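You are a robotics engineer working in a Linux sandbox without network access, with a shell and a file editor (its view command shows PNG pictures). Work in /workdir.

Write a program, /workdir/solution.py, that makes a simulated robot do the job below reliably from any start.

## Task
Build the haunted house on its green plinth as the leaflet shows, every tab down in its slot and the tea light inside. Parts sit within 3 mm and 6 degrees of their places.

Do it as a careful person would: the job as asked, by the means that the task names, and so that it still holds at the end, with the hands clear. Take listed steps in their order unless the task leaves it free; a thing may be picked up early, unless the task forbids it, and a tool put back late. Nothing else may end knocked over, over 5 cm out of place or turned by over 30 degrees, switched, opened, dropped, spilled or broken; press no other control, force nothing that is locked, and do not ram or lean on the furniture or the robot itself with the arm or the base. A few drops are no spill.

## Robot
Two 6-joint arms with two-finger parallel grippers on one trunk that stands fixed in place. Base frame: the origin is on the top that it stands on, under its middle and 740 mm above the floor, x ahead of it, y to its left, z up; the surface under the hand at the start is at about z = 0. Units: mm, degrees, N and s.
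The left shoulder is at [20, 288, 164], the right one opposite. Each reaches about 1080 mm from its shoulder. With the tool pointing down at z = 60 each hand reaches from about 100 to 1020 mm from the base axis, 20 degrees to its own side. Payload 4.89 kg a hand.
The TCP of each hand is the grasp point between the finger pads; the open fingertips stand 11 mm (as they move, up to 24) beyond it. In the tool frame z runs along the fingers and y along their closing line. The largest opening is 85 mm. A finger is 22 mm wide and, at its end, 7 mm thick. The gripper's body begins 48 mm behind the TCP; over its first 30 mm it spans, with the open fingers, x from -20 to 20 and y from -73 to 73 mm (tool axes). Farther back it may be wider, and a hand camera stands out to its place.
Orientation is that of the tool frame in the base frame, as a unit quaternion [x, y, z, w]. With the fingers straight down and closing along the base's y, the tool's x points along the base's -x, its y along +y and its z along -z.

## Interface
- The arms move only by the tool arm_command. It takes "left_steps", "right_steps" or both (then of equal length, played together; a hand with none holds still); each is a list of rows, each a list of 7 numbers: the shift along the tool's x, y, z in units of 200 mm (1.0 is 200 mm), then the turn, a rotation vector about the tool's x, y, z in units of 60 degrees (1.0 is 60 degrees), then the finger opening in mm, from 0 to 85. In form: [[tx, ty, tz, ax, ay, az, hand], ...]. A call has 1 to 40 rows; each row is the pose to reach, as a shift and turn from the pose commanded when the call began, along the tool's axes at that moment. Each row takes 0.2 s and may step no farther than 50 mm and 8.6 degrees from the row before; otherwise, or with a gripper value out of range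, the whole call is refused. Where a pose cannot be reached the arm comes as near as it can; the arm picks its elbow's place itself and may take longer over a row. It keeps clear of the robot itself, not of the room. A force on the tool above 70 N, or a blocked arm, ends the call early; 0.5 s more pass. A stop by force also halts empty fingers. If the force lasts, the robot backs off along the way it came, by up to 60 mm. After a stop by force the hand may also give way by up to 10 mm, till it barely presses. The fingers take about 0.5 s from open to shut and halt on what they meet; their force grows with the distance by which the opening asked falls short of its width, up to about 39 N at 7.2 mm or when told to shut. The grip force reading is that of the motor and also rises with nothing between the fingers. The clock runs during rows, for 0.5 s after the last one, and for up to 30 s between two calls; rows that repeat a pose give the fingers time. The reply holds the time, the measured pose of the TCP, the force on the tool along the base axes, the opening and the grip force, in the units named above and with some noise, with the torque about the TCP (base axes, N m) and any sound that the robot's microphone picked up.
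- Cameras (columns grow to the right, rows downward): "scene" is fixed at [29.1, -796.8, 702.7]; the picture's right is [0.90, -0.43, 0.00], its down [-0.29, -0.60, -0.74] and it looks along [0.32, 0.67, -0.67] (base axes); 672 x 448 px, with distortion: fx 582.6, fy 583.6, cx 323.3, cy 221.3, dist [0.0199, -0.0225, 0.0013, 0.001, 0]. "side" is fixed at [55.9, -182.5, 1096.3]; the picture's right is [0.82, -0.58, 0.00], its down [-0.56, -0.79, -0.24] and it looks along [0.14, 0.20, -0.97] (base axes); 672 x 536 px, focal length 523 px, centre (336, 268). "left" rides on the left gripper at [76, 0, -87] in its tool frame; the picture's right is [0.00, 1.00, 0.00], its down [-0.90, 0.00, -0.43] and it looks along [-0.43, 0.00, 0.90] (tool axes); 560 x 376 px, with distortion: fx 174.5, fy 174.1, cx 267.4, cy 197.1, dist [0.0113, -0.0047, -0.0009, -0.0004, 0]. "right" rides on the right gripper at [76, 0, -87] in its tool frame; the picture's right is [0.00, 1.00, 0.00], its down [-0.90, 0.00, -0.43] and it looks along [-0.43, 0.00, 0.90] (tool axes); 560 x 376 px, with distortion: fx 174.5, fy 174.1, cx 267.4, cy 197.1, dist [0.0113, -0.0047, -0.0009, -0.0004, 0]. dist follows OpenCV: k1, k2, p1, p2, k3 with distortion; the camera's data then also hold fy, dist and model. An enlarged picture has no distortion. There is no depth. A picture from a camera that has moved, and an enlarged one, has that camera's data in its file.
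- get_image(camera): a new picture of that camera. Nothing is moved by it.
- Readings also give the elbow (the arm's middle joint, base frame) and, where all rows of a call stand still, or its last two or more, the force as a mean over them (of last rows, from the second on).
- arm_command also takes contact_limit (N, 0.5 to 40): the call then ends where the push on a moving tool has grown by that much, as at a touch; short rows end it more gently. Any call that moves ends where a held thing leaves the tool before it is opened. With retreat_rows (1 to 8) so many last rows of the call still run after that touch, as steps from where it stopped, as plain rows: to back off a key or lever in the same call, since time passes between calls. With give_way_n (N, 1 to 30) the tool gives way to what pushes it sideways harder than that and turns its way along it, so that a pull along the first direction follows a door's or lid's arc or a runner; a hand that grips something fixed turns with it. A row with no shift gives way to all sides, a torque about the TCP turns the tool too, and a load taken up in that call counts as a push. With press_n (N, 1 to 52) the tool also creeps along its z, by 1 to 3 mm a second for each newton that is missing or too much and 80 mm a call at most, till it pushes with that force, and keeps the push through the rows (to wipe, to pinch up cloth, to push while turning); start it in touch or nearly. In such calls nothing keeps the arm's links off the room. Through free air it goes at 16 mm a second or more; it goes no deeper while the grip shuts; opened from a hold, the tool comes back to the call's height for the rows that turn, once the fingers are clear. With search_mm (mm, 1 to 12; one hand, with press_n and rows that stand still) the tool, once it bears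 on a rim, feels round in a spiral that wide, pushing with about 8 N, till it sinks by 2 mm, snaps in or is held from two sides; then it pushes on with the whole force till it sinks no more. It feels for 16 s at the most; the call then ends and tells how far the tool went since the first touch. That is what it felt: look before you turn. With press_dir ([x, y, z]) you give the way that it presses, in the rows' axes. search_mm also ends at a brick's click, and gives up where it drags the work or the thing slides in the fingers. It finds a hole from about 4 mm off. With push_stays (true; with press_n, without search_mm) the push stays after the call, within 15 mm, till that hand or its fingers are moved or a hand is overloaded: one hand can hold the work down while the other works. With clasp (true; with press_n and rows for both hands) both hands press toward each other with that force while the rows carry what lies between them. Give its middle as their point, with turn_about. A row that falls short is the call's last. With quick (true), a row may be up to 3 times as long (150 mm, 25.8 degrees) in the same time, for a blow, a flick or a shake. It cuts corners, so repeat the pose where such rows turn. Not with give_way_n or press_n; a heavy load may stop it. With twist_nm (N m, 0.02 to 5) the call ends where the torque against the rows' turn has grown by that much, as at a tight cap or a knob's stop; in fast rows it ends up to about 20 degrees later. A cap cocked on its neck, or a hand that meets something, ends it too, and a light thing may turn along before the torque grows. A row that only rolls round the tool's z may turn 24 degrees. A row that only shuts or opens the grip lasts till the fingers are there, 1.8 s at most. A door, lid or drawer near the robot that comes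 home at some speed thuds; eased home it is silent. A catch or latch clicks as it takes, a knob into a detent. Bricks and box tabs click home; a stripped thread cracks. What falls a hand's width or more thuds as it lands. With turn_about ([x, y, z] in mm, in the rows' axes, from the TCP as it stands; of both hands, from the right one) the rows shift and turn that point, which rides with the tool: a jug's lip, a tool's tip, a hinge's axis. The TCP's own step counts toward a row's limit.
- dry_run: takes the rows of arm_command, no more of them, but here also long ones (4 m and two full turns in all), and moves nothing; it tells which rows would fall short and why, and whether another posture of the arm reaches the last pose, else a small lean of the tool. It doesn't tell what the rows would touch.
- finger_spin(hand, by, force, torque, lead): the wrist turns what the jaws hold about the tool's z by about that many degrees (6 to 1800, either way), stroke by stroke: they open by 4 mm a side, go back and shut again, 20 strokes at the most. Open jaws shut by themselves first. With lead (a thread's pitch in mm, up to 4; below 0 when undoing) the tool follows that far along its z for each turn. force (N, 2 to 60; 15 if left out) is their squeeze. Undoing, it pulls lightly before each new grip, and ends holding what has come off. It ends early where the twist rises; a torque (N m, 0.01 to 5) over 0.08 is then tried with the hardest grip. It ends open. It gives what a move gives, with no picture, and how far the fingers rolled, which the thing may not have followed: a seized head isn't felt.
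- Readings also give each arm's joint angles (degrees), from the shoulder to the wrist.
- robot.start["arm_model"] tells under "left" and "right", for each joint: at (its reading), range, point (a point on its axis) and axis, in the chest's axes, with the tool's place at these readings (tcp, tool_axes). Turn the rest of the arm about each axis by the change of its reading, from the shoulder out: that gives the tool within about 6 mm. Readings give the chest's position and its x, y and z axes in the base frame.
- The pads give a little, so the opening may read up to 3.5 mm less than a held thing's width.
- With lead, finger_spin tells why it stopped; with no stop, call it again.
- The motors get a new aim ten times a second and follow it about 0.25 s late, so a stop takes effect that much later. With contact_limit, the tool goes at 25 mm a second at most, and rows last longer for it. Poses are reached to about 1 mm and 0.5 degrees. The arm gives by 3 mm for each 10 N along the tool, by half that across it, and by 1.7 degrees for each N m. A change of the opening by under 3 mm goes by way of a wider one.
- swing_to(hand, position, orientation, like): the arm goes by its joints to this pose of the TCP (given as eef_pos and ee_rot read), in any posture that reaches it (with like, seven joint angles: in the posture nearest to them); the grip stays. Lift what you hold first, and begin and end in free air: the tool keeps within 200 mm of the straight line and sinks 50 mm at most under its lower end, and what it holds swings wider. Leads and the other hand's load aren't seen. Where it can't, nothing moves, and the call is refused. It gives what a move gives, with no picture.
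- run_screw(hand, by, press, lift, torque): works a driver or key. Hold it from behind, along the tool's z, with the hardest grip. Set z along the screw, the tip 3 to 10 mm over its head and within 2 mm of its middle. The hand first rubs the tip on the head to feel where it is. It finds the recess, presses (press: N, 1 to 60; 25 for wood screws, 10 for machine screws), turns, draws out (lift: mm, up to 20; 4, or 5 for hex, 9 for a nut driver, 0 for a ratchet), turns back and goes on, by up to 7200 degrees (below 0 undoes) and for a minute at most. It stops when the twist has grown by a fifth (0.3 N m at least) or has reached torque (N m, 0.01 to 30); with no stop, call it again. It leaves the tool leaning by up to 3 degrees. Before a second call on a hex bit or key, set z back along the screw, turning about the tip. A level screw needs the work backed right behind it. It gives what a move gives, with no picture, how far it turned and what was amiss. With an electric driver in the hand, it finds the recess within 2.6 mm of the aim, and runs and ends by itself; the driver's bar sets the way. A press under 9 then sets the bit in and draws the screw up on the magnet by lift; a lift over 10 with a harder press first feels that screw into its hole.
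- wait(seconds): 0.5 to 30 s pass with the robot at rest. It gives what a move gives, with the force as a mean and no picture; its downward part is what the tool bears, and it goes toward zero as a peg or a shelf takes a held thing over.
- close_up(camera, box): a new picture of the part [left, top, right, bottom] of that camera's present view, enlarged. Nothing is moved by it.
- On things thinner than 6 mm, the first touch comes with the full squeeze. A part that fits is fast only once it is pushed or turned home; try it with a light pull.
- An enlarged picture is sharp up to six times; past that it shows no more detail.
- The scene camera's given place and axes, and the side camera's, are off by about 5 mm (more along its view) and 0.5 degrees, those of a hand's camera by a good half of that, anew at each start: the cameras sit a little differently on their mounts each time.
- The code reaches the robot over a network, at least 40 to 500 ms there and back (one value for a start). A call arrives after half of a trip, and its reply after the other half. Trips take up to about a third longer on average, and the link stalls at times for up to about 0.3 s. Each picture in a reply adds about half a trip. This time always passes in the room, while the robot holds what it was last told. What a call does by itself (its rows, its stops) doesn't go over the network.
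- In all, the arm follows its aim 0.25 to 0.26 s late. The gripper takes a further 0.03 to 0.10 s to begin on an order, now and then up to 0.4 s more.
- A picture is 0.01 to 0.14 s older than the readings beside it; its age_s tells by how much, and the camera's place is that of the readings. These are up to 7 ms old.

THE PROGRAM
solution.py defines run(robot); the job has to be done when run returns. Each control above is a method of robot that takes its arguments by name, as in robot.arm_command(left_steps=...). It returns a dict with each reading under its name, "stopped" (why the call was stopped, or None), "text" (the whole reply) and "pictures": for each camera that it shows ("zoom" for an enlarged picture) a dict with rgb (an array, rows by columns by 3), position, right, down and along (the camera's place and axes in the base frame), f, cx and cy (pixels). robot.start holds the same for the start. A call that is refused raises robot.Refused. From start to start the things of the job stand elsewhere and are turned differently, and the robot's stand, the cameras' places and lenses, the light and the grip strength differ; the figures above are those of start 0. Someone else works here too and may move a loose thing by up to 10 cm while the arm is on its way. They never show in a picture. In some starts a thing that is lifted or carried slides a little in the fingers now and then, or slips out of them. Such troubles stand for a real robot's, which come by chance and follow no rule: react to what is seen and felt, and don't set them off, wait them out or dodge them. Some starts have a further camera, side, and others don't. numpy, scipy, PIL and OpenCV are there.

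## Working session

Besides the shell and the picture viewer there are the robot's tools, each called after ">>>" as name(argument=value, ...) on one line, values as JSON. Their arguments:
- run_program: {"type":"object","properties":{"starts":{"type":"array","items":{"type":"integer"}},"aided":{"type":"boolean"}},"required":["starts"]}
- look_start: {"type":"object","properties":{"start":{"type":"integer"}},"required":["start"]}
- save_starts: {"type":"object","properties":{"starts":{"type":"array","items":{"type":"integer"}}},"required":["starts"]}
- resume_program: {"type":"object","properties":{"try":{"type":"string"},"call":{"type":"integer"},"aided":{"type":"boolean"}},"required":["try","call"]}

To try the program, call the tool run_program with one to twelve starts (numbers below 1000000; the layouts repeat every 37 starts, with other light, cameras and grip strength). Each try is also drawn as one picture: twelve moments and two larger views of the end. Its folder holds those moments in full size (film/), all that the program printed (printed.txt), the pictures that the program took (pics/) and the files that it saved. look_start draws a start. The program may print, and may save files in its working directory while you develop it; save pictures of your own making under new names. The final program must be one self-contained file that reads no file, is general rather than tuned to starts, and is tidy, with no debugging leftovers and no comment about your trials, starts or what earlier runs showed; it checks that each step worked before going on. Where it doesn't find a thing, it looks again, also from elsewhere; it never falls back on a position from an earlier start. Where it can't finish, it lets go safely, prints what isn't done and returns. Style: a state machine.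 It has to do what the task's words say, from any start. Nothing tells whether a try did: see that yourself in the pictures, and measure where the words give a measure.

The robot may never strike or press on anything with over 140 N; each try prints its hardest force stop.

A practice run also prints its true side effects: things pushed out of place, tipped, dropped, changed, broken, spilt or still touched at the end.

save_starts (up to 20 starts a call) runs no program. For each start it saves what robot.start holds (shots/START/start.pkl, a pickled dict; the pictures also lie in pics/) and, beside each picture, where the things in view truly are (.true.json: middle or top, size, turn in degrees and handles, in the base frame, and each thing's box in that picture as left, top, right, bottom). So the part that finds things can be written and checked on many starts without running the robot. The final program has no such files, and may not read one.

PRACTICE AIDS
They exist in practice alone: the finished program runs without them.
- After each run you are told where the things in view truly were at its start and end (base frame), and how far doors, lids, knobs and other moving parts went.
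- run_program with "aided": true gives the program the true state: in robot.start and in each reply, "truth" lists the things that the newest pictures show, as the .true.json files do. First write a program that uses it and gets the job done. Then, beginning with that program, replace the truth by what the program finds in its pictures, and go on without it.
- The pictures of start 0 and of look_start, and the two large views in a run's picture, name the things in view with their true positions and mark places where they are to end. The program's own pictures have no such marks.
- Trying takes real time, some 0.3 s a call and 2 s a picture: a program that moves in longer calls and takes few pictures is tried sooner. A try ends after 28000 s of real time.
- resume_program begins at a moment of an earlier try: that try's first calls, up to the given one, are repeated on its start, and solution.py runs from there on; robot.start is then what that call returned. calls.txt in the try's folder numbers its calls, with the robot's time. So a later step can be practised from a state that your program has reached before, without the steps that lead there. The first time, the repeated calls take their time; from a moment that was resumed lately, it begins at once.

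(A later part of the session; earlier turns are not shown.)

View /tmp/m.png

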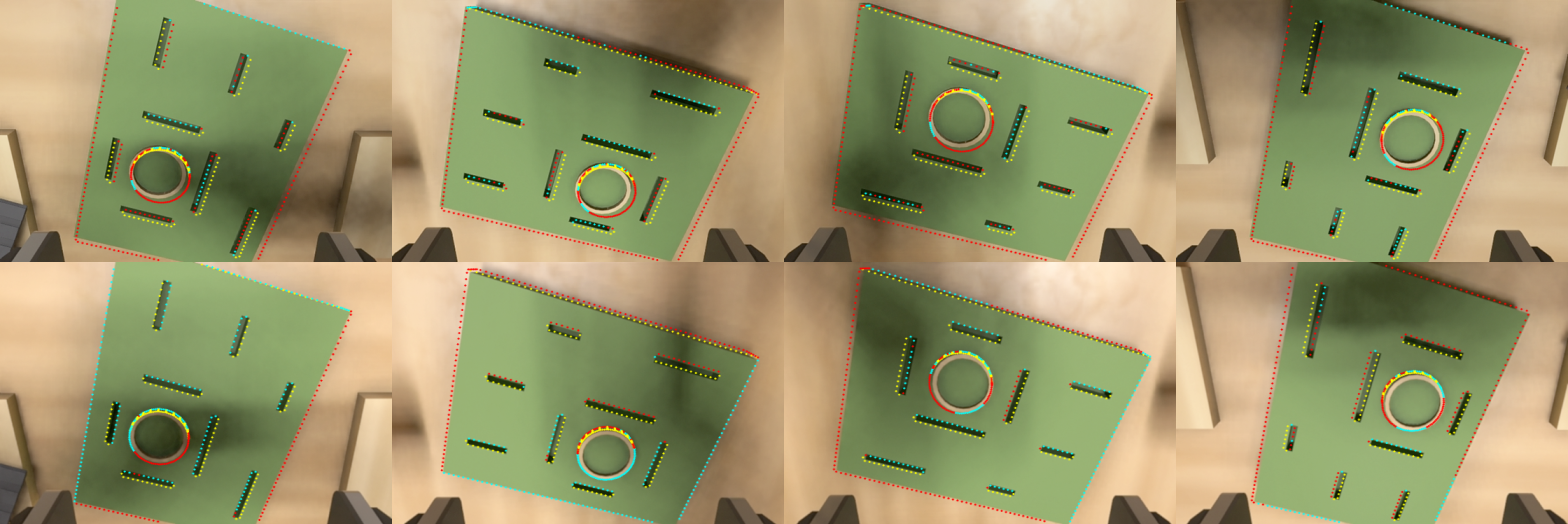

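```bash
cd /workdir && ls && wc -l src/* dev/* && cat src/p1_geometry.py src/p2_kit.py
```

```text
dev
pics
runs
shots
solution.py
src
start0
  213 src/p1_geometry.py
   69 src/p2_kit.py
  276 src/p3_vision.py
  125 src/p4_model.py
  113 src/p5_hand.py
  134 src/p6_scene.py
   58 dev/base.py
    8 dev/build.py
   18 dev/e1.py
   13 dev/e2.py
   50 dev/e3.py
   18 dev/e4.py
   25 dev/e5.py
   31 dev/e6.py
   29 dev/e7.py
   34 dev/e8.py
   34 dev/e9.py
   33 dev/lib.py
   12 dev/mos.py
   36 dev/util.py
 1329 total
"""Builds the haunted house on its plinth, in the order of the leaflet.

The hand cameras find the kit by matching its shapes and calibrate themselves on the plinth. Each part is then
taken through a state machine: locate, plan, pick, inspect in the hand, place, check.

Poses are 4 x 4 matrices in the base frame; lengths are in mm and angles in degrees.
"""
import copy
import itertools
from dataclasses import dataclass, field

import cv2
import numpy as np
from scipy.ndimage import gaussian_filter1d
from scipy.optimize import least_squares
from scipy.spatial.transform import Rotation


# ----------------------------------------------------------------------------------------------------------------------
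# Geometry
# ----------------------------------------------------------------------------------------------------------------------

def shift(x=0.0, y=0.0, z=0.0):
    pose = np.eye(4)
    pose[:3, 3] = x, y, z
    return pose


def turn(x=0.0, y=0.0, z=0.0):
    """The rotation with this rotation vector."""
    pose = np.eye(4)
    pose[:3, :3] = Rotation.from_rotvec([x, y, z], degrees=True).as_matrix()
    return pose


def twist(six):
    return shift(*six[:3]) @ turn(*six[3:])


def untwist(pose):
    return np.r_[pose[:3, 3], Rotation.from_matrix(pose[:3, :3]).as_rotvec(degrees=True)]


def inverse(pose):
    return np.linalg.inv(pose)


def apply(pose, points):
    return np.asarray(points, float) @ pose[:3, :3].T + pose[:3, 3]


def length(vectors):
    return np.linalg.norm(vectors, axis=-1)


def unit(vectors):
    return vectors / np.maximum(length(vectors), 1e-9)[..., None]


def dot(a, b):
    return (a * b).sum(-1)


def yaw_of(pose):
    return np.degrees(np.arctan2(pose[1, 0], pose[0, 0]))


def tilt_of(pose):
    """The angle between a pose's z axis and the upright."""
    return np.degrees(np.arccos(np.clip(pose[2, 2], -1, 1)))


def at_height(pose, z):
    return shift(z=z - pose[2, 3]) @ pose


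def segment_distance(points, a, b):
    along = np.clip(dot(points - a, b - a) / np.maximum(dot(b - a, b - a), 1e-9), 0, 1)
    return length(points - a - along[..., None] * (b - a))


def rectangle(width, height, x=0.0, z=0.0):
    return np.array([(-1, -1), (1, -1), (1, 1), (-1, 1)]) * (width / 2, height / 2) + (x, z)


def arc(radius, start=0, end=345, count=24, x=0.0, z=0.0):
    angles = np.radians(np.linspace(start, end, count))
    return [(x + radius * np.cos(a), z + radius * np.sin(a)) for a in angles]


def mirrored(right_half):
    """A whole outline, from its right half listed upward."""
    return list(right_half) + [(-x, z) for x, z in reversed(right_half) if abs(x) > 1e-6]


LEVEL = turn(x=-90)  # lays a prism's outline into the x-y plane, with its holes' rims on top


class Prism:
    """An anticlockwise outline in the x-z plane of a frame, with holes, extruded evenly along y."""

    MARGIN = 30.0

    def __init__(self, outline, depth, colour=None, frame=np.eye(4), holes=()):
        self.outline = np.array(outline, float)
        self.holes = [np.array(hole, float)[::-1] for hole in holes]
        self.half, self.colour, self.frame = depth / 2, colour, frame
        low, high = self.outline.min(0), self.outline.max(0)
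        self.low, self.high = np.array([low[0], -self.half, low[1]]), np.array([high[0], self.half, high[1]])
        self.origin, self.cell = low - self.MARGIN, max(1.0, (high - low).max() / 200)
        axes = [np.arange(a, b + self.MARGIN, self.cell) for a, b in zip(self.origin, high)]
        grid = np.stack(np.meshgrid(*axes, indexing="ij"), -1)
        nearest, inside = np.full(grid.shape[:2], np.inf), np.zeros(grid.shape[:2], bool)
        for a, b in zip(self.outline, np.roll(self.outline, -1, 0)):
            nearest = np.minimum(nearest, segment_distance(grid, a, b))
            if a[1] != b[1]:
                crossing = a[0] + (grid[..., 1] - a[1]) * (b[0] - a[0]) / (b[1] - a[1])
                inside ^= ((a[1] > grid[..., 1]) != (b[1] > grid[..., 1])) & (grid[..., 0] < crossing)
        self.field = np.where(inside, -nearest, nearest)

    def moved(self, pose):
        prism = copy.copy(self)
        prism.frame = pose @ self.frame
        return prism

    def outline_distance(self, points):
        cells = (points[..., ::2] - self.origin) / self.cell
        kept = np.clip(cells, 0, np.array(self.field.shape) - 1.001)
        i, j = kept[..., 0].astype(int), kept[..., 1].astype(int)
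        s, t = kept[..., 0] - i, kept[..., 1] - j
        near = self.field[i, j] * (1 - t) + self.field[i, j + 1] * t
        far = self.field[i + 1, j] * (1 - t) + self.field[i + 1, j + 1] * t
        return np.maximum(near * (1 - s) + far * s, np.where(length(cells - kept) > 0,
                          length(np.maximum(np.maximum(self.low - points, points - self.high), 0)[..., ::2]), -np.inf))

    def distance(self, points):
        """Signed distance of points in the prism's own frame."""
        flat, deep = self.outline_distance(points), np.abs(points[..., 1]) - self.half
        return np.hypot(np.maximum(flat, 0), np.maximum(deep, 0)) + np.minimum(np.maximum(flat, deep), 0)

    def hides(self, eye, points):
        """Which points, in the prism's own frame, it hides from the eye."""
        rays = eye - points
        rays[np.abs(rays) < 1e-6] = 1e-6
        a, b = (self.low + 0.3 - points) / rays, (self.high - 0.3 - points) / rays
        enter, leave = np.maximum(np.minimum(a, b).max(1), 0), np.minimum(np.maximum(a, b).min(1), 1)
        hidden = enter < leave
        steps = np.linspace(enter[hidden], leave[hidden], 24).T
        probes = points[hidden, None] + steps[..., None] * rays[hidden, None]
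        hidden[hidden] = self.outline_distance(probes).min(1) < -0.4
        return hidden

    def edges(self):
        """Rows of point, tangent and the normals of the two faces that meet there, in the frame of the shape."""
        rows, y = [], np.array([0.0, 1.0, 0.0])
        spacing = np.clip(length(self.high - self.low) / 45, 1.5, 4.0)
        for ring, sides in [(self.outline, (-1, 1))] + [(hole, (-1,)) for hole in self.holes]:
            corners = np.insert(ring, 1, 0.0, axis=1)
            spans = np.roll(corners, -1, 0) - corners
            normals = np.cross(y, unit(spans))
            for corner, span, normal, before in zip(corners, spans, normals, np.roll(normals, 1, 0)):
                count = max(1, round(length(span) / spacing))
                for side, k in itertools.product(sides, range(count)):
                    rows.append([corner + span * (k + 0.5) / count + side * self.half * y, unit(span), side * y, normal])
                if len(sides) == 2 and np.cross(normal, before)[1] > 1e-3:
                    count = max(1, round(2 * self.half / spacing))
                    rows += [[corner + self.half * (2 * (k + 0.5) / count - 1) * y, y, before, normal]
                             for k in range(count)]
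        rows = np.array(rows) @ self.frame[:3, :3].T
        rows[:, 0] += self.frame[:3, 3]
        return rows


class Shape:
    """A solid made of prisms."""

    def __init__(self, *prisms):
        self.prisms = prisms
        edges = [prism.edges() for prism in prisms]
        self.edges = np.concatenate(edges)
        self.colours = np.concatenate([[prism.colour] * len(rows) for prism, rows in zip(prisms, edges)])
        self.points = self.edges[:, 0]
        self.centre = (self.points.min(0) + self.points.max(0)) / 2
        self.radius = length(self.points - self.centre).max()

    def distance(self, points):
        return np.min([prism.distance(apply(inverse(prism.frame), points)) for prism in self.prisms], 0)

    def hides(self, eye, points):
        frames = [inverse(prism.frame) for prism in self.prisms]
        return np.any([prism.hides(apply(f, eye), apply(f, points)) for prism, f in zip(self.prisms, frames)], 0)


@dataclass(eq=False)
class Body:
    """A shape at a pose."""
    shape: Shape
    pose: np.ndarray = None

    @property
    def centre(self):
        return apply(self.pose, self.shape.centre)

    @property
    def points(self):
        return apply(self.pose, self.shape.points)

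    def distance(self, points):
        return self.shape.distance(apply(inverse(self.pose), points))

    def hides(self, eye, points):
        back = inverse(self.pose)
        return self.shape.hides(apply(back, eye), apply(back, points))


# ----------------------------------------------------------------------------------------------------------------------
# The kit. A panel's frame lies in the middle of its shoulder line: x across it, y through it and z up.
# ----------------------------------------------------------------------------------------------------------------------

THICKNESS, TAB_DEPTH, SLOT_PLAY = 5.0, 13.0, 0.5
PLINTH_TOP, HOLDER_TOP, RING_HEIGHT = 24.0, 16.0, 5.0


@dataclass(eq=False)
class Kind:
    """A kind of part, and its place in the frame of the plinth's top."""
    name: str
    shape: Shape
    seat: np.ndarray
    tab: float = 0.0  # half the length of its tab


def panel(name, colour, tab, outline, seat):
    foot = [(-tab, 0), (-tab, 1.5 - TAB_DEPTH), (1.5 - tab, -TAB_DEPTH), (tab - 1.5, -TAB_DEPTH),
            (tab, 1.5 - TAB_DEPTH), (tab, 0)]
    return Kind(name, Shape(Prism(foot + list(outline), THICKNESS, colour)), seat, tab)


GABLE_OUTLINE = mirrored([(45, 0), (45, 70), (0, 115)])
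WALL_OUTLINE = mirrored([(34, 0), (34, 68)])
TREE_OUTLINE = mirrored([(23.5, 0), (7.4, 19.5), (6.4, 38), (20.3, 50.5), (28, 73.5), (25, 74.7), (16.7, 54), (5.6, 46),
                         (4.2, 68), (14.7, 85), (12, 87), (3.6, 76), (2.8, 88)])
GHOST_OUTLINE = mirrored([(19, 0), (17.2, 28), (25.3, 35), (26.5, 38.5), (23.5, 41.5), (16.3, 38)]
                         + arc(16, 0, 90, 7, z=47))
STONE_OUTLINE = mirrored([(17, 0)] + arc(17, 0, 90, 7, z=28))
FENCE_OUTLINE = [(33, 0), (33, 7)] + [(x + dx, z) for x in (26, 13, 0, -13, -26)
                                      for dx, z in ((4, 7), (4, 28), (0, 35), (-4, 28), (-4, 7))] + [(-33, 7), (-33, 0)]

CREST_OUTLINE = mirrored([(36, 4), (36, 23), (27, 18), (18, 23), (9, 18), (0, 23)])

TEA_LIGHT = Kind("tea light", Shape(
    Prism(arc(18.5), 20, "white", shift(z=10) @ LEVEL),
    Prism(arc(3.0, 0, 300, 6), 12, None, shift(z=30) @ LEVEL)), shift(-22, 24))
BACK_GABLE = panel("back gable", "purple", 18, GABLE_OUTLINE, shift(-22, 61.5))
LEFT_WALL = panel("left side wall", "purple", 22, WALL_OUTLINE, shift(-64.5, 24) @ turn(z=90))
RIGHT_WALL = panel("right side wall", "purple", 22, WALL_OUTLINE, shift(20.5, 24) @ turn(z=90))
DOOR_GABLE = panel("door gable", "purple", 28, GABLE_OUTLINE, shift(-22, -13.5))
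ROOF = Kind("roof", Shape(
    Prism([(0, 0), (58, -58), (61.5, -54.5), (0, 7), (-61.5, -54.5), (-58, -58)], 104, "dark"),
    Prism(CREST_OUTLINE, THICKNESS, "orange", turn(z=90))), shift(-22, 24, 115))
GHOST = panel("ghost", "white", 14, GHOST_OUTLINE, shift(68, -12))
TREE = panel("tree", "dark", 16, TREE_OUTLINE, shift(73, 45))
FENCE = panel("fence", "orange", 25, FENCE_OUTLINE, shift(-58, -60))
GRAVESTONE = panel("gravestone", "grey", 11.5, STONE_OUTLINE, shift(35, -60))
STEPS = [TEA_LIGHT, BACK_GABLE, LEFT_WALL, RIGHT_WALL, DOOR_GABLE, ROOF, GHOST, TREE, FENCE, GRAVESTONE]


def slot(kind):
    corners = np.c_[rectangle(2 * kind.tab + SLOT_PLAY, THICKNESS + SLOT_PLAY), np.zeros(4)]
    return apply(kind.seat, corners)[:, :2]


PLINTH = Shape(
    Prism(rectangle(210, 160), PLINTH_TOP, "green", shift(z=-PLINTH_TOP / 2) @ LEVEL,
          [slot(kind) for kind in STEPS if kind.tab]),
    Prism(arc(23), RING_HEIGHT, None, TEA_LIGHT.seat @ shift(z=RING_HEIGHT / 2) @ LEVEL))
HOLDER = Shape(Prism(rectangle(300, 120), HOLDER_TOP, None, shift(z=-HOLDER_TOP / 2) @ LEVEL))
HOLDER_SEATS = [
    {BACK_GABLE: shift(-100, 37), DOOR_GABLE: shift(20, 37), LEFT_WALL: shift(20, -37), RIGHT_WALL: shift(-100, -37)},
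    {TREE: shift(35, 37), GHOST: shift(118, 37), FENCE: shift(38, -37), GRAVESTONE: shift(120, -37)}]
FULL_HOLDERS = [Shape(*HOLDER.prisms, *(kind.shape.prisms[0].moved(seat) for kind, seat in seats.items()))
                for seats in HOLDER_SEATS]
```

```bash
cd /workdir && cat src/p3_vision.py
```

```text
# ----------------------------------------------------------------------------------------------------------------------
# Vision
# ----------------------------------------------------------------------------------------------------------------------

CELL = 4.0
TABLE_X, TABLE_Y = np.arange(40, 580, CELL), np.arange(-680, 680, CELL)


def step_up(value, at, width):
    return 0.5 + 0.5 * np.tanh((value - at) / width)


def sample(image, pixels):
    pixels = pixels.astype(np.float32)
    return cv2.remap(image, pixels[..., 0], pixels[..., 1], cv2.INTER_LINEAR, borderMode=cv2.BORDER_REPLICATE)


@dataclass(eq=False)
class Camera:
    """What is known of a hand camera: its pose on the tool, and the colour in which it shows the table's wood."""
    mount: np.ndarray
    wood: np.ndarray = field(default_factory=lambda: np.array([185.0, 140.0, 95.0]))


class Picture:
    """An enlarged picture, with the tool poses and the robot's spheres at the time when it was taken."""

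    def __init__(self, data, camera, tool, carrier, spheres):
        self.rgb = np.asarray(data["rgb"], np.float32)
        self.focal, self.centre = data["f"], np.array([data["cx"], data["cy"]]) - 0.5
        self.size = np.array(self.rgb.shape[1::-1])
        self.camera, self.tool, self.carrier, self.spheres = camera, tool, carrier, spheres
        self._layers = {}

    @property
    def pose(self):
        return self.tool @ self.camera.mount

    def project(self, points, pose=None):
        local = apply(inverse(self.pose if pose is None else pose), points)
        return self.centre + self.focal * local[..., :2] / np.maximum(local[..., 2:], 1.0)

    def shows(self, points, border=3):
        """Which points lie within the picture and not behind the robot."""
        pixels, eye = self.project(points), self.pose[:3, 3]
        shown = ((pixels > border) & (pixels < self.size - 1 - border)).all(-1)
        rays, centres = points[shown] - eye, self.spheres[:, :3] - eye
        along = unit(rays) @ centres.T
        behind = (along > 0) & (along < length(rays)[:, None])
        behind &= dot(centres, centres) - along ** 2 < (self.spheres[:, 3] + 1) ** 2
        shown[shown] = ~behind[:, length(centres) > 35].any(1)
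        return shown

    def likeness(self, colour):
        """How well each pixel fits a colour, from 0 to 1."""
        balanced = cv2.GaussianBlur(self.rgb, (0, 0), 0.7) * (np.array([185, 140, 95]) / self.camera.wood)
        r, g, b = np.log(balanced + 6).transpose(2, 0, 1)
        neutral = step_up(b - r, -0.42, 0.08) * step_up(g - b, -0.2, 0.06) * step_up(r - g, -0.1, 0.05)
        return {"green": lambda: step_up(g - np.maximum(r, b), 0.1, 0.06),
                "purple": lambda: step_up(b - g, 0.22, 0.08) * step_up(r - g, 0.05, 0.06),
                "orange": lambda: step_up(r - g, 0.55, 0.07) * step_up(g - b, 0.2, 0.1),
                "dark": lambda: np.maximum(step_up(-np.maximum(r, b), -3.75, 0.15), neutral * step_up(-g, -4.65, 0.12)),
                "grey": lambda: neutral * step_up(g, 3.9, 0.15),
                "white": lambda: neutral * step_up(g, 4.5, 0.15),
                None: lambda: np.ones_like(g)}[colour]()

    def layer(self, colour, blur):
        """Three channels of tone and one of likeness to a colour, blurred."""
        key = colour, round(blur, 1)
        if key not in self._layers:
            if blur:
                self._layers[key] = cv2.GaussianBlur(self.layer(colour, 0), (0, 0), blur)
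            else:
                self._layers[key] = np.dstack([np.sqrt(self.rgb / 255), self.likeness(colour)]).astype(np.float32)
        return self._layers[key]


class Sight:
    """The edges of a body that a picture shows, and how they move in it when the body moves in its own frame."""

    def __init__(self, picture, body, others):
        self.picture, eye, axes = picture, picture.pose[:3, 3], body.pose[:3, :3]
        points = body.points
        tangents, first, second = (body.shape.edges[:, k] @ axes.T for k in (1, 2, 3))
        faces = np.c_[dot(first, eye - points), dot(second, eye - points)] > 0
        seen = faces.any(1) & picture.shows(points) & (np.abs(dot(tangents, unit(eye - points))) < 0.995)
        for other in [body, *others]:
            if seen.any() and segment_distance(other.centre, eye, body.centre) < other.shape.radius + body.shape.radius:
                seen[seen] = ~other.hides(eye, points[seen])
        self.local, self.colours = body.shape.points[seen], body.shape.colours[seen]
        self.outline = ~faces[seen].all(1)
        self.scale = picture.focal / max(apply(inverse(picture.pose), body.centre)[2], 30.0)
        points = points[seen]
        self.pixels = picture.project(points)

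        def motion(direction):
            return (picture.project(points + 0.01 * direction) - self.pixels) / 0.01

        self.tangents = unit(motion(tangents[seen]))
        normals = self.tangents[:, ::-1] * (1, -1)
        outward = motion(second[seen] + first[seen] * self.outline[:, None])
        self.normals = normals * np.where(dot(normals, outward) < 0, -1, 1)[:, None]
        turns = [np.radians(np.cross(axis, points - body.pose[:3, 3])) for axis in axes.T]
        self.jacobian = np.stack([motion(direction) for direction in [*axes.T, *turns]])

    def _read(self, pixels, blur):
        """The layers at pixels whose last but one axis runs over the edge points."""
        values = np.zeros(pixels.shape[:-1] + (4,), np.float32)
        for colour in set(self.colours):
            chosen = self.colours == colour
            values[:, chosen] = sample(self.picture.layer(colour, blur), pixels[:, chosen])
        return values

    def agreement(self, moves, blur_mm):
        """For each small move of the body, how much contrast and right colour its edges would lie on."""
        blur = 2 ** (round(2 * np.log2(np.clip(blur_mm * self.scale, 0.7, 16))) / 2)
        pixels = self.pixels + np.tensordot(moves, self.jacobian, 1)
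        inner, outer = (self._read(pixels + side * (blur + 0.5) * self.normals, blur) for side in (-1, 1))
        contrast = np.tanh(length((inner - outer)[..., :3]) / 0.15)
        return (contrast * (0.3 + 0.7 * inner[..., 3]) + self.outline * (inner - outer)[..., 3]).sum(1)

    def measure(self, reach_mm):
        """For each edge point, how far along its normal the picture's edge lies (pixels), and how sure that is."""
        reach = max(reach_mm * self.scale, 1.5)
        steps = np.arange(-reach - 4, reach + 4, 0.25)
        lines = self.pixels + steps[:, None, None] * self.normals
        profiles = np.mean([self._read(lines + aside * self.tangents, 0) for aside in (-1.5, 0, 1.5)], 0)
        slope = length(gaussian_filter1d(profiles[..., :3], 3.0, axis=0, order=1)) * 4
        peaks = (slope > np.roll(slope, 1, 0)) & (slope >= np.roll(slope, -1, 0)) & (np.abs(steps) < reach)[:, None]
        strength = peaks * np.tanh(slope / 0.06) * (0.4 + 0.6 * np.roll(profiles[..., 3], 10, 0))
        best = np.clip((strength * np.exp(-(steps[:, None] / reach) ** 2)).argmax(0), 1, len(steps) - 2)
        index = np.arange(len(best))
        before, peak, after = (slope[best + k, index] for k in (-1, 0, 1))
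        offsets = steps[best] + 0.125 * np.clip((before - after) / (before - 2 * peak + after - 1e-9), -1, 1)
        return offsets, strength[best, index]


@dataclass
class Match:
    """A fitted pose; support is the share of its visible outline that the pictures confirm, count its edge points."""
    pose: np.ndarray
    support: float = 0.0
    count: int = 0

    def __bool__(self):
        return bool(self.support > 0.55 and self.count >= 12)


def sights_of(shape, pose, pictures, others, in_hand=False):
    sights = [Sight(p, Body(shape, p.carrier @ pose if in_hand else pose), others) for p in pictures]
    return [sight for sight in sights if len(sight.pixels) > 3]


def judge(shape, pose, pictures, others=(), in_hand=False):
    """How well the pictures agree with a shape at a pose."""
    found = [np.minimum(2 * sight.measure(0.8)[1], 1)[sight.outline]
             for sight in sights_of(shape, pose, pictures, others, in_hand)]
    found = np.concatenate([[0.0], *found])
    return Match(pose, found.mean(), len(found) - 1)


def fit(shape, guess, pictures, spread, others=(), in_hand=False):
    """Fits a shape's edges to pictures. Spread is the guess's doubt along and about the shape's own axes."""
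    spread = np.maximum(spread, 1e-3)
    random, pose = np.random.default_rng(0), guess
    blur = max(spread[:3].max(), np.radians(spread[3:].max()) * shape.radius / 2) / 2
    doubt = np.diag(spread ** 2)
    while blur > 0.3:
        sights = sights_of(shape, pose, pictures, others, in_hand)
        count = sum(len(sight.pixels) for sight in sights)
        if not count:
            return Match(guess)
        moved, mean = untwist(inverse(guess) @ pose), np.zeros(6)
        for _ in range(4):
            moves = random.multivariate_normal(mean, doubt, 300)
            score = sum(sight.agreement(moves, blur) for sight in sights) / count
            best = moves[np.argsort(0.004 * (((moves + moved) / spread) ** 2).sum(1) - score)[:30]]
            mean, doubt = best.mean(0), 0.25 * doubt + 0.75 * np.cov(best.T)
        pose, blur, doubt = pose @ twist(mean), blur / 2, 2 * doubt + np.diag((spread / 12) ** 2)
    for reach in (1.5, 1.0, 0.7):
        sights = sights_of(shape, pose, pictures, others, in_hand)
        if not sights:
            return Match(guess)
        rows = np.concatenate([dot(sight.jacobian, sight.normals).T for sight in sights])
        offsets, weights = np.concatenate([sight.measure(reach) for sight in sights], 1)
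        moved, move = untwist(inverse(guess) @ pose), np.zeros(6)
        for width in (3.0, 1.5, 0.7, 0.5, 0.5):
            weighted = rows.T * weights ** 2 / (1 + ((offsets - rows @ move) / width) ** 2)
            move = np.linalg.solve(weighted @ rows + np.diag(spread ** -2.0), weighted @ offsets - moved / spread ** 2)
        pose = pose @ twist(move)
    return judge(shape, pose, pictures, others, in_hand)


def calibrate(plinth, pictures):
    """Corrects the plinth's pose and the mounts of the cameras that took the pictures, from all of them together."""
    cameras = list(dict.fromkeys(picture.camera for picture in pictures))
    spread = np.r_[5, 5, 1.5, 0.3, 0.3, 2, np.tile([3, 3, 3, 0.7, 0.7, 0.7], len(cameras))]
    seen = []
    for picture in pictures:
        match = fit(PLINTH, plinth.pose, [picture], np.array([4, 4, 3, 0.3, 0.3, 1.5]))
        if match:
            sight = Sight(picture, Body(PLINTH, match.pose), ())
            offsets, weights = sight.measure(0.8)
            seen.append((sight, sight.pixels + offsets[:, None] * sight.normals, weights))
    if any(sum(sight.picture.camera is camera for sight, _, _ in seen) < 3 for camera in cameras):
        return False

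    def unpack(values):
        mounts = {camera: CAMERA_MOUNT @ twist(six) for camera, six in zip(cameras, values[6:].reshape(-1, 6))}
        return plinth.pose @ twist(values[:6]), mounts

    def residuals(values):
        pose, mounts = unpack(values)
        errors = [values / spread]
        for sight, pixels, weights in seen:
            picture = sight.picture
            projected = picture.project(apply(pose, sight.local), picture.tool @ mounts[picture.camera])
            errors.append(weights * dot(projected - pixels, sight.normals))
        return np.concatenate(errors)

    plinth.pose, mounts = unpack(least_squares(residuals, 0 * spread, loss="soft_l1", f_scale=0.3, x_scale=spread).x)
    for camera in cameras:
        camera.mount = mounts[camera]
    return True


class ColourMap:
    """How much of each colour a set of pictures shows at each place over the table, level by level."""

    def __init__(self, pictures):
        self.pictures, self._levels, self._views = pictures, {}, {}

    def _view(self, level):
        if level not in self._views:
            grid = np.stack(np.meshgrid(TABLE_X, TABLE_Y, [6.0 * level + 3], indexing="ij"), -1)[:, :, 0]
            self._views[level] = [(picture.project(grid).astype(np.float32),
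                                   np.kron(picture.shows(grid[::2, ::2]), np.ones((2, 2), bool))[:len(grid)])
                                  for picture in self.pictures]
        return self._views[level]

    def level(self, colour, level):
        if (colour, level) not in self._levels:
            total, count = 0.0, 0.2
            for picture, (pixels, shown) in zip(self.pictures, self._view(level)):
                total, count = total + shown * sample(picture.layer(colour, 1.5), pixels)[..., 3], count + shown
            self._levels[colour, level] = np.pad(total / count, 60).astype(np.float32)
        return self._levels[colour, level]

    def search(self, shape, rest, count=4, allowed=1.0):
        """The best places for a shape that lies as at the pose rest, but shifted and turned about the upright."""
        random, probes = np.random.default_rng(0), []
        coloured = [prism for prism in shape.prisms if prism.colour]
        for prism in coloured:
            inside = apply(prism.frame, random.uniform(prism.low, prism.high, (600, 3)))
            inside = apply(rest, inside[shape.distance(inside) < 0])
            around = apply(prism.frame, random.uniform(prism.low - 16, prism.high + 16, (600, 3)))
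            around = apply(rest, around[(shape.distance(around) > 7) & (shape.distance(around) < 16)])
            for points, sign in ((inside, 1), (around, -1)):
                points = points[points[:, 2] > 0][:120 // len(coloured) + 20]
                probes += [(prism.colour, point, sign / len(points) / len(coloured)) for point in points]
        yaws = np.arange(0, 360, np.clip(np.degrees(7 / shape.radius), 3, 20))
        scores = np.zeros((len(yaws), len(TABLE_X), len(TABLE_Y)), np.float32)
        for score, yaw in zip(scores, yaws):
            cells = np.rint(apply(turn(z=yaw), [point for _, point, _ in probes]) / CELL).astype(int) + 60
            for (colour, point, weight), (i, j, _) in zip(probes, cells):
                score += weight * self.level(colour, int(point[2] // 6))[i:i + len(TABLE_X), j:j + len(TABLE_Y)]
        scores *= allowed
        places = []
        for _ in range(count):
            k, i, j = np.unravel_index(scores.argmax(), scores.shape)
            places.append((float(scores[k, i, j]), shift(TABLE_X[i], TABLE_Y[j]) @ turn(z=yaws[k]) @ rest))
            alike = np.abs((yaws - yaws[k] + 180) % 360 - 180) < (25 if shape.radius > 30 else 181)
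            scores[alike, max(i - 6, 0):i + 7, max(j - 6, 0):j + 7] = -1
        return places
```

```bash
cd /workdir && cat src/p4_model.py src/p5_hand.py
```

```text
# ----------------------------------------------------------------------------------------------------------------------
# The robot's own shape and kinematics
# ----------------------------------------------------------------------------------------------------------------------

UP = np.array([0.0, 0.0, 1.0])
DOWN = turn(y=180)  # the tool with its fingers straight down, closing along y
CAMERA_MOUNT = shift(76, 0, -87) @ turn(y=-25.48) @ turn(z=90)
UPPER_ARM, FOREARM, WRIST_LINK, WRIST_TO_TCP = 425.0, 392.0, 100.0, 242.0
SHOULDER_OFFSET, FOREARM_OFFSET, WRIST_OFFSET = 138.0, 7.0, 134.0
POLE = [(np.array([0.0, 0.0, 0.0]), np.array([0.0, 0.0, 90.0]), 55.0),
        (np.array([0.0, 0.0, 100.0]), np.array([-230.0, 0.0, 900.0]), 35.0)]


def fingertip(opening):
    """How far the fingertips stand beyond the TCP."""
    return np.sqrt(57.5 ** 2 - (opening / 2 - 5.7) ** 2) - 33.0


def gripper_spheres(opening):
    """Rows of centre and radius, in the tool frame, that cover fingers, gripper, camera and the last link."""
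    tip, inner = fingertip(opening), opening / 2
    knuckle, coupler = np.array([inner + 24, tip - 53]), np.array([55 + 0.11 * opening, -68 - 0.26 * opening])
    finger = [(x, inner + 3.6, tip - 3.6, 3.6) for x in (-7.5, 0, 7.5)]
    finger += [(x, inner + 6.5, tip - back, 6.8) for x in (-4.5, 4.5) for back in (11, 22, 33)]
    finger += [(x, inner + 8, tip - 47, 9) for x in (-10, 10)]
    finger += [(x, *(knuckle + t * (coupler - knuckle)), 10) for x in (-7, 7) for t in np.linspace(0, 1, 4)]
    finger += [(0, 22, -80, 22), (-44, 6, -96, 16), (-44, 6, -114, 16)]
    trunk = [(0, 0, -64, 20), (80, 0, -100, 21), (55, 0, -117, 11)]
    trunk += [(0, 0, -back, 40) for back in (122, 150, 180, 210, 242, 268)]
    return np.array(finger + [(x, -y, z, r) for x, y, z, r in finger] + trunk, float)


def tool_pose(position, yaw=0.0, lean=(0.0, 0.0)):
    """The tool pointing down, turned by yaw and then leant by a level rotation vector."""
    return shift(*position) @ turn(*lean) @ turn(z=yaw) @ DOWN


def yaw_and_lean(pose):
    back = -pose[:3, 2]
    lean = unit(np.cross(UP, back)) * np.degrees(np.arccos(np.clip(back[2], -1, 1)))
    return yaw_of(turn(*-lean) @ pose @ DOWN), lean[:2]


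def line(start, end, step=25.0, extra_turn=0.0):
    """Poses on the straight way from start to end, the end included; the yaw goes the short way plus extra_turn."""
    (yaw0, lean0), (yaw1, lean1) = yaw_and_lean(start), yaw_and_lean(end)
    change = (yaw1 - yaw0 + 180) % 360 - 180 + extra_turn
    count = int(max(length(end[:3, 3] - start[:3, 3]) / step, (abs(change) + length(lean1 - lean0)) * 6 / step)) + 1
    t = np.arange(1, count + 1)[:, None] / count
    leans = Rotation.from_rotvec(np.c_[lean0 + t * (lean1 - lean0), 0 * t], degrees=True)
    poses = np.tile(np.eye(4), (count, 1, 1))
    poses[:, :3, :3] = (leans * Rotation.from_rotvec(UP * (yaw0 + t * change), degrees=True)).as_matrix() @ DOWN[:3, :3]
    poses[:, :3, 3] = start[:3, 3] + t * (end[:3, 3] - start[:3, 3])
    return poses


class Posture:
    """Where an arm's links are for each of a series of tool poses, elbow up. Side is 1 on the left, -1 on the right."""

    def __init__(self, side, poses, opening):
        self.poses = poses = np.reshape(poses, (-1, 4, 4))
        base = np.array([60.0, 420.0 * side, 164.0])
        along = poses[:, :3, 2]
        wrist = poses[:, :3, 3] - WRIST_TO_TCP * along
        reach = np.maximum(length((wrist - base)[:, :2]), WRIST_OFFSET)
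        heading = np.arctan2(wrist[:, 1] - base[1], wrist[:, 0] - base[0]) + side * np.arcsin(WRIST_OFFSET / reach)
        ahead = np.stack([np.cos(heading), np.sin(heading), 0 * heading], -1)
        left = np.cross(UP, ahead)
        inward, link = -side * left, unit(np.cross(along, left))
        first_wrist = wrist - WRIST_LINK * link
        out, up = dot(first_wrist - base, ahead), first_wrist[:, 2] - base[2]
        span = np.hypot(out, up)
        rise = np.arctan2(up, out) + np.arccos(np.clip(
            (UPPER_ARM ** 2 + span ** 2 - FOREARM ** 2) / (2 * UPPER_ARM * span), -1, 1))
        elbow = base + UPPER_ARM * (np.cos(rise)[:, None] * ahead + np.sin(rise)[:, None] * UP)
        bend = np.degrees(np.arccos(np.clip(
            (span ** 2 - UPPER_ARM ** 2 - FOREARM ** 2) / (2 * UPPER_ARM * FOREARM), -1, 1)))
        forearm_end = first_wrist - (WRIST_OFFSET - FOREARM_OFFSET) * inward
        forearm = unit(forearm_end - elbow - FOREARM_OFFSET * inward)
        pitch = (np.degrees(np.arctan2(dot(np.cross(link, forearm), left), dot(link, forearm))) + 180) % 360 - 90
        swing = np.degrees(np.arccos(np.clip(dot(along, inward), -1, 1)))
        self.roll = np.degrees(np.arctan2(dot(poses[:, :3, 1], link), -dot(poses[:, :3, 0], link)))
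        self.joint_room = np.min([
            reach - WRIST_OFFSET - 15, 125 - np.abs(np.degrees(heading)), 165 - np.degrees(rise), bend - 15, 158 - bend,
            pitch + 55, 260 - pitch, swing - 20, 160 - swing, 170 - np.abs(self.roll)], 0)

        base = np.broadcast_to(base, wrist.shape)
        shoulder = base + SHOULDER_OFFSET * inward
        self.trunk = [(base - 164 * UP, base + 20 * UP, 60.0), (base, shoulder + 10 * inward, 61.0),
                      (shoulder, elbow + SHOULDER_OFFSET * inward, 52.0)]
        self.limbs = [(elbow + (SHOULDER_OFFSET + 10) * inward, elbow + FOREARM_OFFSET * inward, 60.0),
                      (elbow + FOREARM_OFFSET * inward, forearm_end, 42.0),
                      (forearm_end - 15 * inward, first_wrist, 42.0), (first_wrist - 20 * link, wrist, 42.0)]
        spheres = gripper_spheres(opening)
        self.hand = np.einsum("nij,sj->nsi", poses[:, :3, :3], spheres[:, :3]) + poses[:, None, :3, 3]
        self.hand_radii = spheres[:, 3]
        links = self.trunk + self.limbs
        counts = [3, 4, 10, 4, 11, 5, 4]
        self.arm = np.concatenate([np.linspace(a, b, n, axis=1) for (a, b, _), n in zip(links, counts)], 1)
        self.arm_radii = np.repeat([radius for _, _, radius in links], counts)
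        self.spheres = np.concatenate([self.hand, self.arm], 1)
        self.radii = np.r_[self.hand_radii, self.arm_radii]

    @staticmethod
    def _gap(centres, radii, capsules):
        gaps = [segment_distance(centres, a[..., None, :], b[..., None, :]) - radii - r for a, b, r in capsules]
        return np.min(gaps, (0, 2))

    def own_room(self):
        """For each pose, what is left of the joints' ranges and of the gaps to the arm's own links and the pole."""
        front = self.hand_radii < 30
        return np.min([3 * self.joint_room,
                       self._gap(self.hand, self.hand_radii, self.trunk) - 22,
                       self._gap(self.hand[:, front], self.hand_radii[front], self.limbs[:2]) - 22,
                       self._gap(self.spheres, self.radii, POLE) - 15], 0)

    def gap_to(self, other):
        """For each pose, the gap to another arm that stands in a single posture."""
        links = self._gap(self.spheres, self.radii, other.trunk + other.limbs)
        near = length(self.spheres - other.hand[0].mean(0)) < 400
        gaps = np.full(near.shape, 100.0)
        gaps[near] = (length(self.spheres[near][:, None] - other.hand[0]) - other.hand_radii).min(1)
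        return np.minimum(links, (gaps - np.where(near, self.radii, 0)).min(1))


# ----------------------------------------------------------------------------------------------------------------------
# The hands
# ----------------------------------------------------------------------------------------------------------------------

class Setback(Exception):
    """A step did not go as planned."""


class Dropped(Setback):
    """The part has left the fingers."""


class Hand:
    """One arm with its gripper and camera. Its load is the held body, posed in the tool frame."""

    def __init__(self, robot, name, side):
        self.robot, self.name, self.side = robot, name, side
        self.camera, self.load, self.other = Camera(CAMERA_MOUNT), None, None
        view = robot.start["pictures"][name]
        self.view_focal, self.view_centre = view["f"], np.array([view["cx"], view["cy"]])
        self.view_size = np.array(np.shape(view["rgb"])[1::-1])
        self.read(robot.start)
        self.aim, self.grip = self.pose, min(self.opening, 85.0)

    def read(self, reply):
        self.pose = shift(*reply[self.name + "_eef_pos"])
        self.pose[:3, :3] = Rotation.from_quat(reply[self.name + "_ee_rot"]).as_matrix()
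        self.opening = reply[self.name + "_opening"]
        self.force = np.array(reply[self.name + "_ft_force"])

    @property
    def posture(self):
        return self.posture_at(self.pose)

    def posture_at(self, poses, opening=None):
        return Posture(self.side, poses, np.clip(self.opening if opening is None else opening, 0, 85))

    def rows(self, poses):
        moves = [untwist(inverse(self.aim) @ pose) for pose in poses]
        return [[*map(float, move[:3] / 200), *map(float, move[3:] / 60), float(self.grip)] for move in moves]

    def command(self, poses, **options):
        """One call of the arm; says whether it ran to its end."""
        reply = self.robot.arm_command(**{self.name + "_steps": self.rows(poses)}, **options)
        self.read(reply)
        self.other.read(reply)
        error = untwist(inverse(poses[-1]) @ self.pose)
        if reply["stopped"] or "press_n" in options or length(error[:3]) > 7 or length(error[3:]) > 2:
            self.aim = self.pose
        else:
            self.aim = poses[-1] @ twist(0.1 * error)
        if self.load and self.grip == 0 and (self.opening < 2.0 or "left the tool" in str(reply["stopped"])):
            raise Dropped("it slipped out of the fingers")
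        return not reply["stopped"] and ("press_n" in options or self.aim is not self.pose)

    def follow(self, poses, **options):
        """Goes through the poses, in as many calls as that takes; says whether it got to the last."""
        poses = list(poses)
        while poses:
            count = 1
            while count < min(len(poses), 38) and length(untwist(inverse(self.aim) @ poses[count])[3:]) < 100:
                count += 1
            rows, poses = poses[:count], poses[count:]
            if not self.command(rows + rows[-1:] * (not poses), **options):
                return False
        return True

    def move(self, target, step=25.0, **options):
        return self.follow(line(self.aim, target, step), **options)

    def settle(self, target, tolerance=0.8):
        """Closes in on a pose that is nearly reached."""
        for attempt in range(4):
            if length(self.pose[:3, 3] - target[:3, 3]) < tolerance:
                break
            self.move(shift(z=0.2 * (-1) ** attempt) @ target, 5.0)

        self.grip = opening
        self.command([self.aim] * 3)

    def press(self, direction, force, rows, **options):
        """Creeps along a direction of the base frame until it pushes with the force."""
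        along = [float(value) for value in self.aim[:3, :3].T @ direction]
        return self.command([self.aim] * rows, press_n=force, press_dir=along, **options)

    def objections(self, poses):
        """What the robot's own check has against a series of poses, if anything."""
        keep = np.unique(np.linspace(0, len(poses) - 1, 40).round().astype(int))
        rows = self.rows([poses[k] for k in keep])
        for before, row in zip(rows, rows[1:]):
            vector = np.array(row[3:6])
            options = [vector, vector - 6 * unit(vector)]
            row[3:6] = map(float, min(options, key=lambda option: length(option - before[3:6])))
        text = self.robot.dry_run(**{self.name + "_steps": rows})["text"]
        return text if "short" in text else None

    def photograph(self, points, margin=10.0):
        """An enlarged picture of the part of the view that holds these points."""
        local = apply(inverse(self.pose @ self.camera.mount), points)
        depth = np.maximum(local[:, 2:], 30.0)
        pixels = self.view_centre + self.view_focal * local[:, :2] / depth
        low = np.clip((pixels - margin * self.view_focal / depth).min(0), 0, self.view_size)
        high = np.clip((pixels + margin * self.view_focal / depth).max(0), 0, self.view_size)
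        size = np.ceil(self.view_size * np.clip(((high - low) / self.view_size).max(), 1 / 6, 1))
        corner = np.clip((low + high - size) // 2, 0, self.view_size - size)
        reply = self.robot.close_up(camera=self.name, box=[int(v) for v in (*corner, *(corner + size))])
        postures = self.posture, self.other.posture
        spheres = np.concatenate([np.c_[posture.spheres[0], posture.radii] for posture in postures])
        carrier = self.other.pose if self.other.load else self.pose
        return Picture(reply["pictures"]["zoom"], self.camera, self.pose, carrier, spheres)
```

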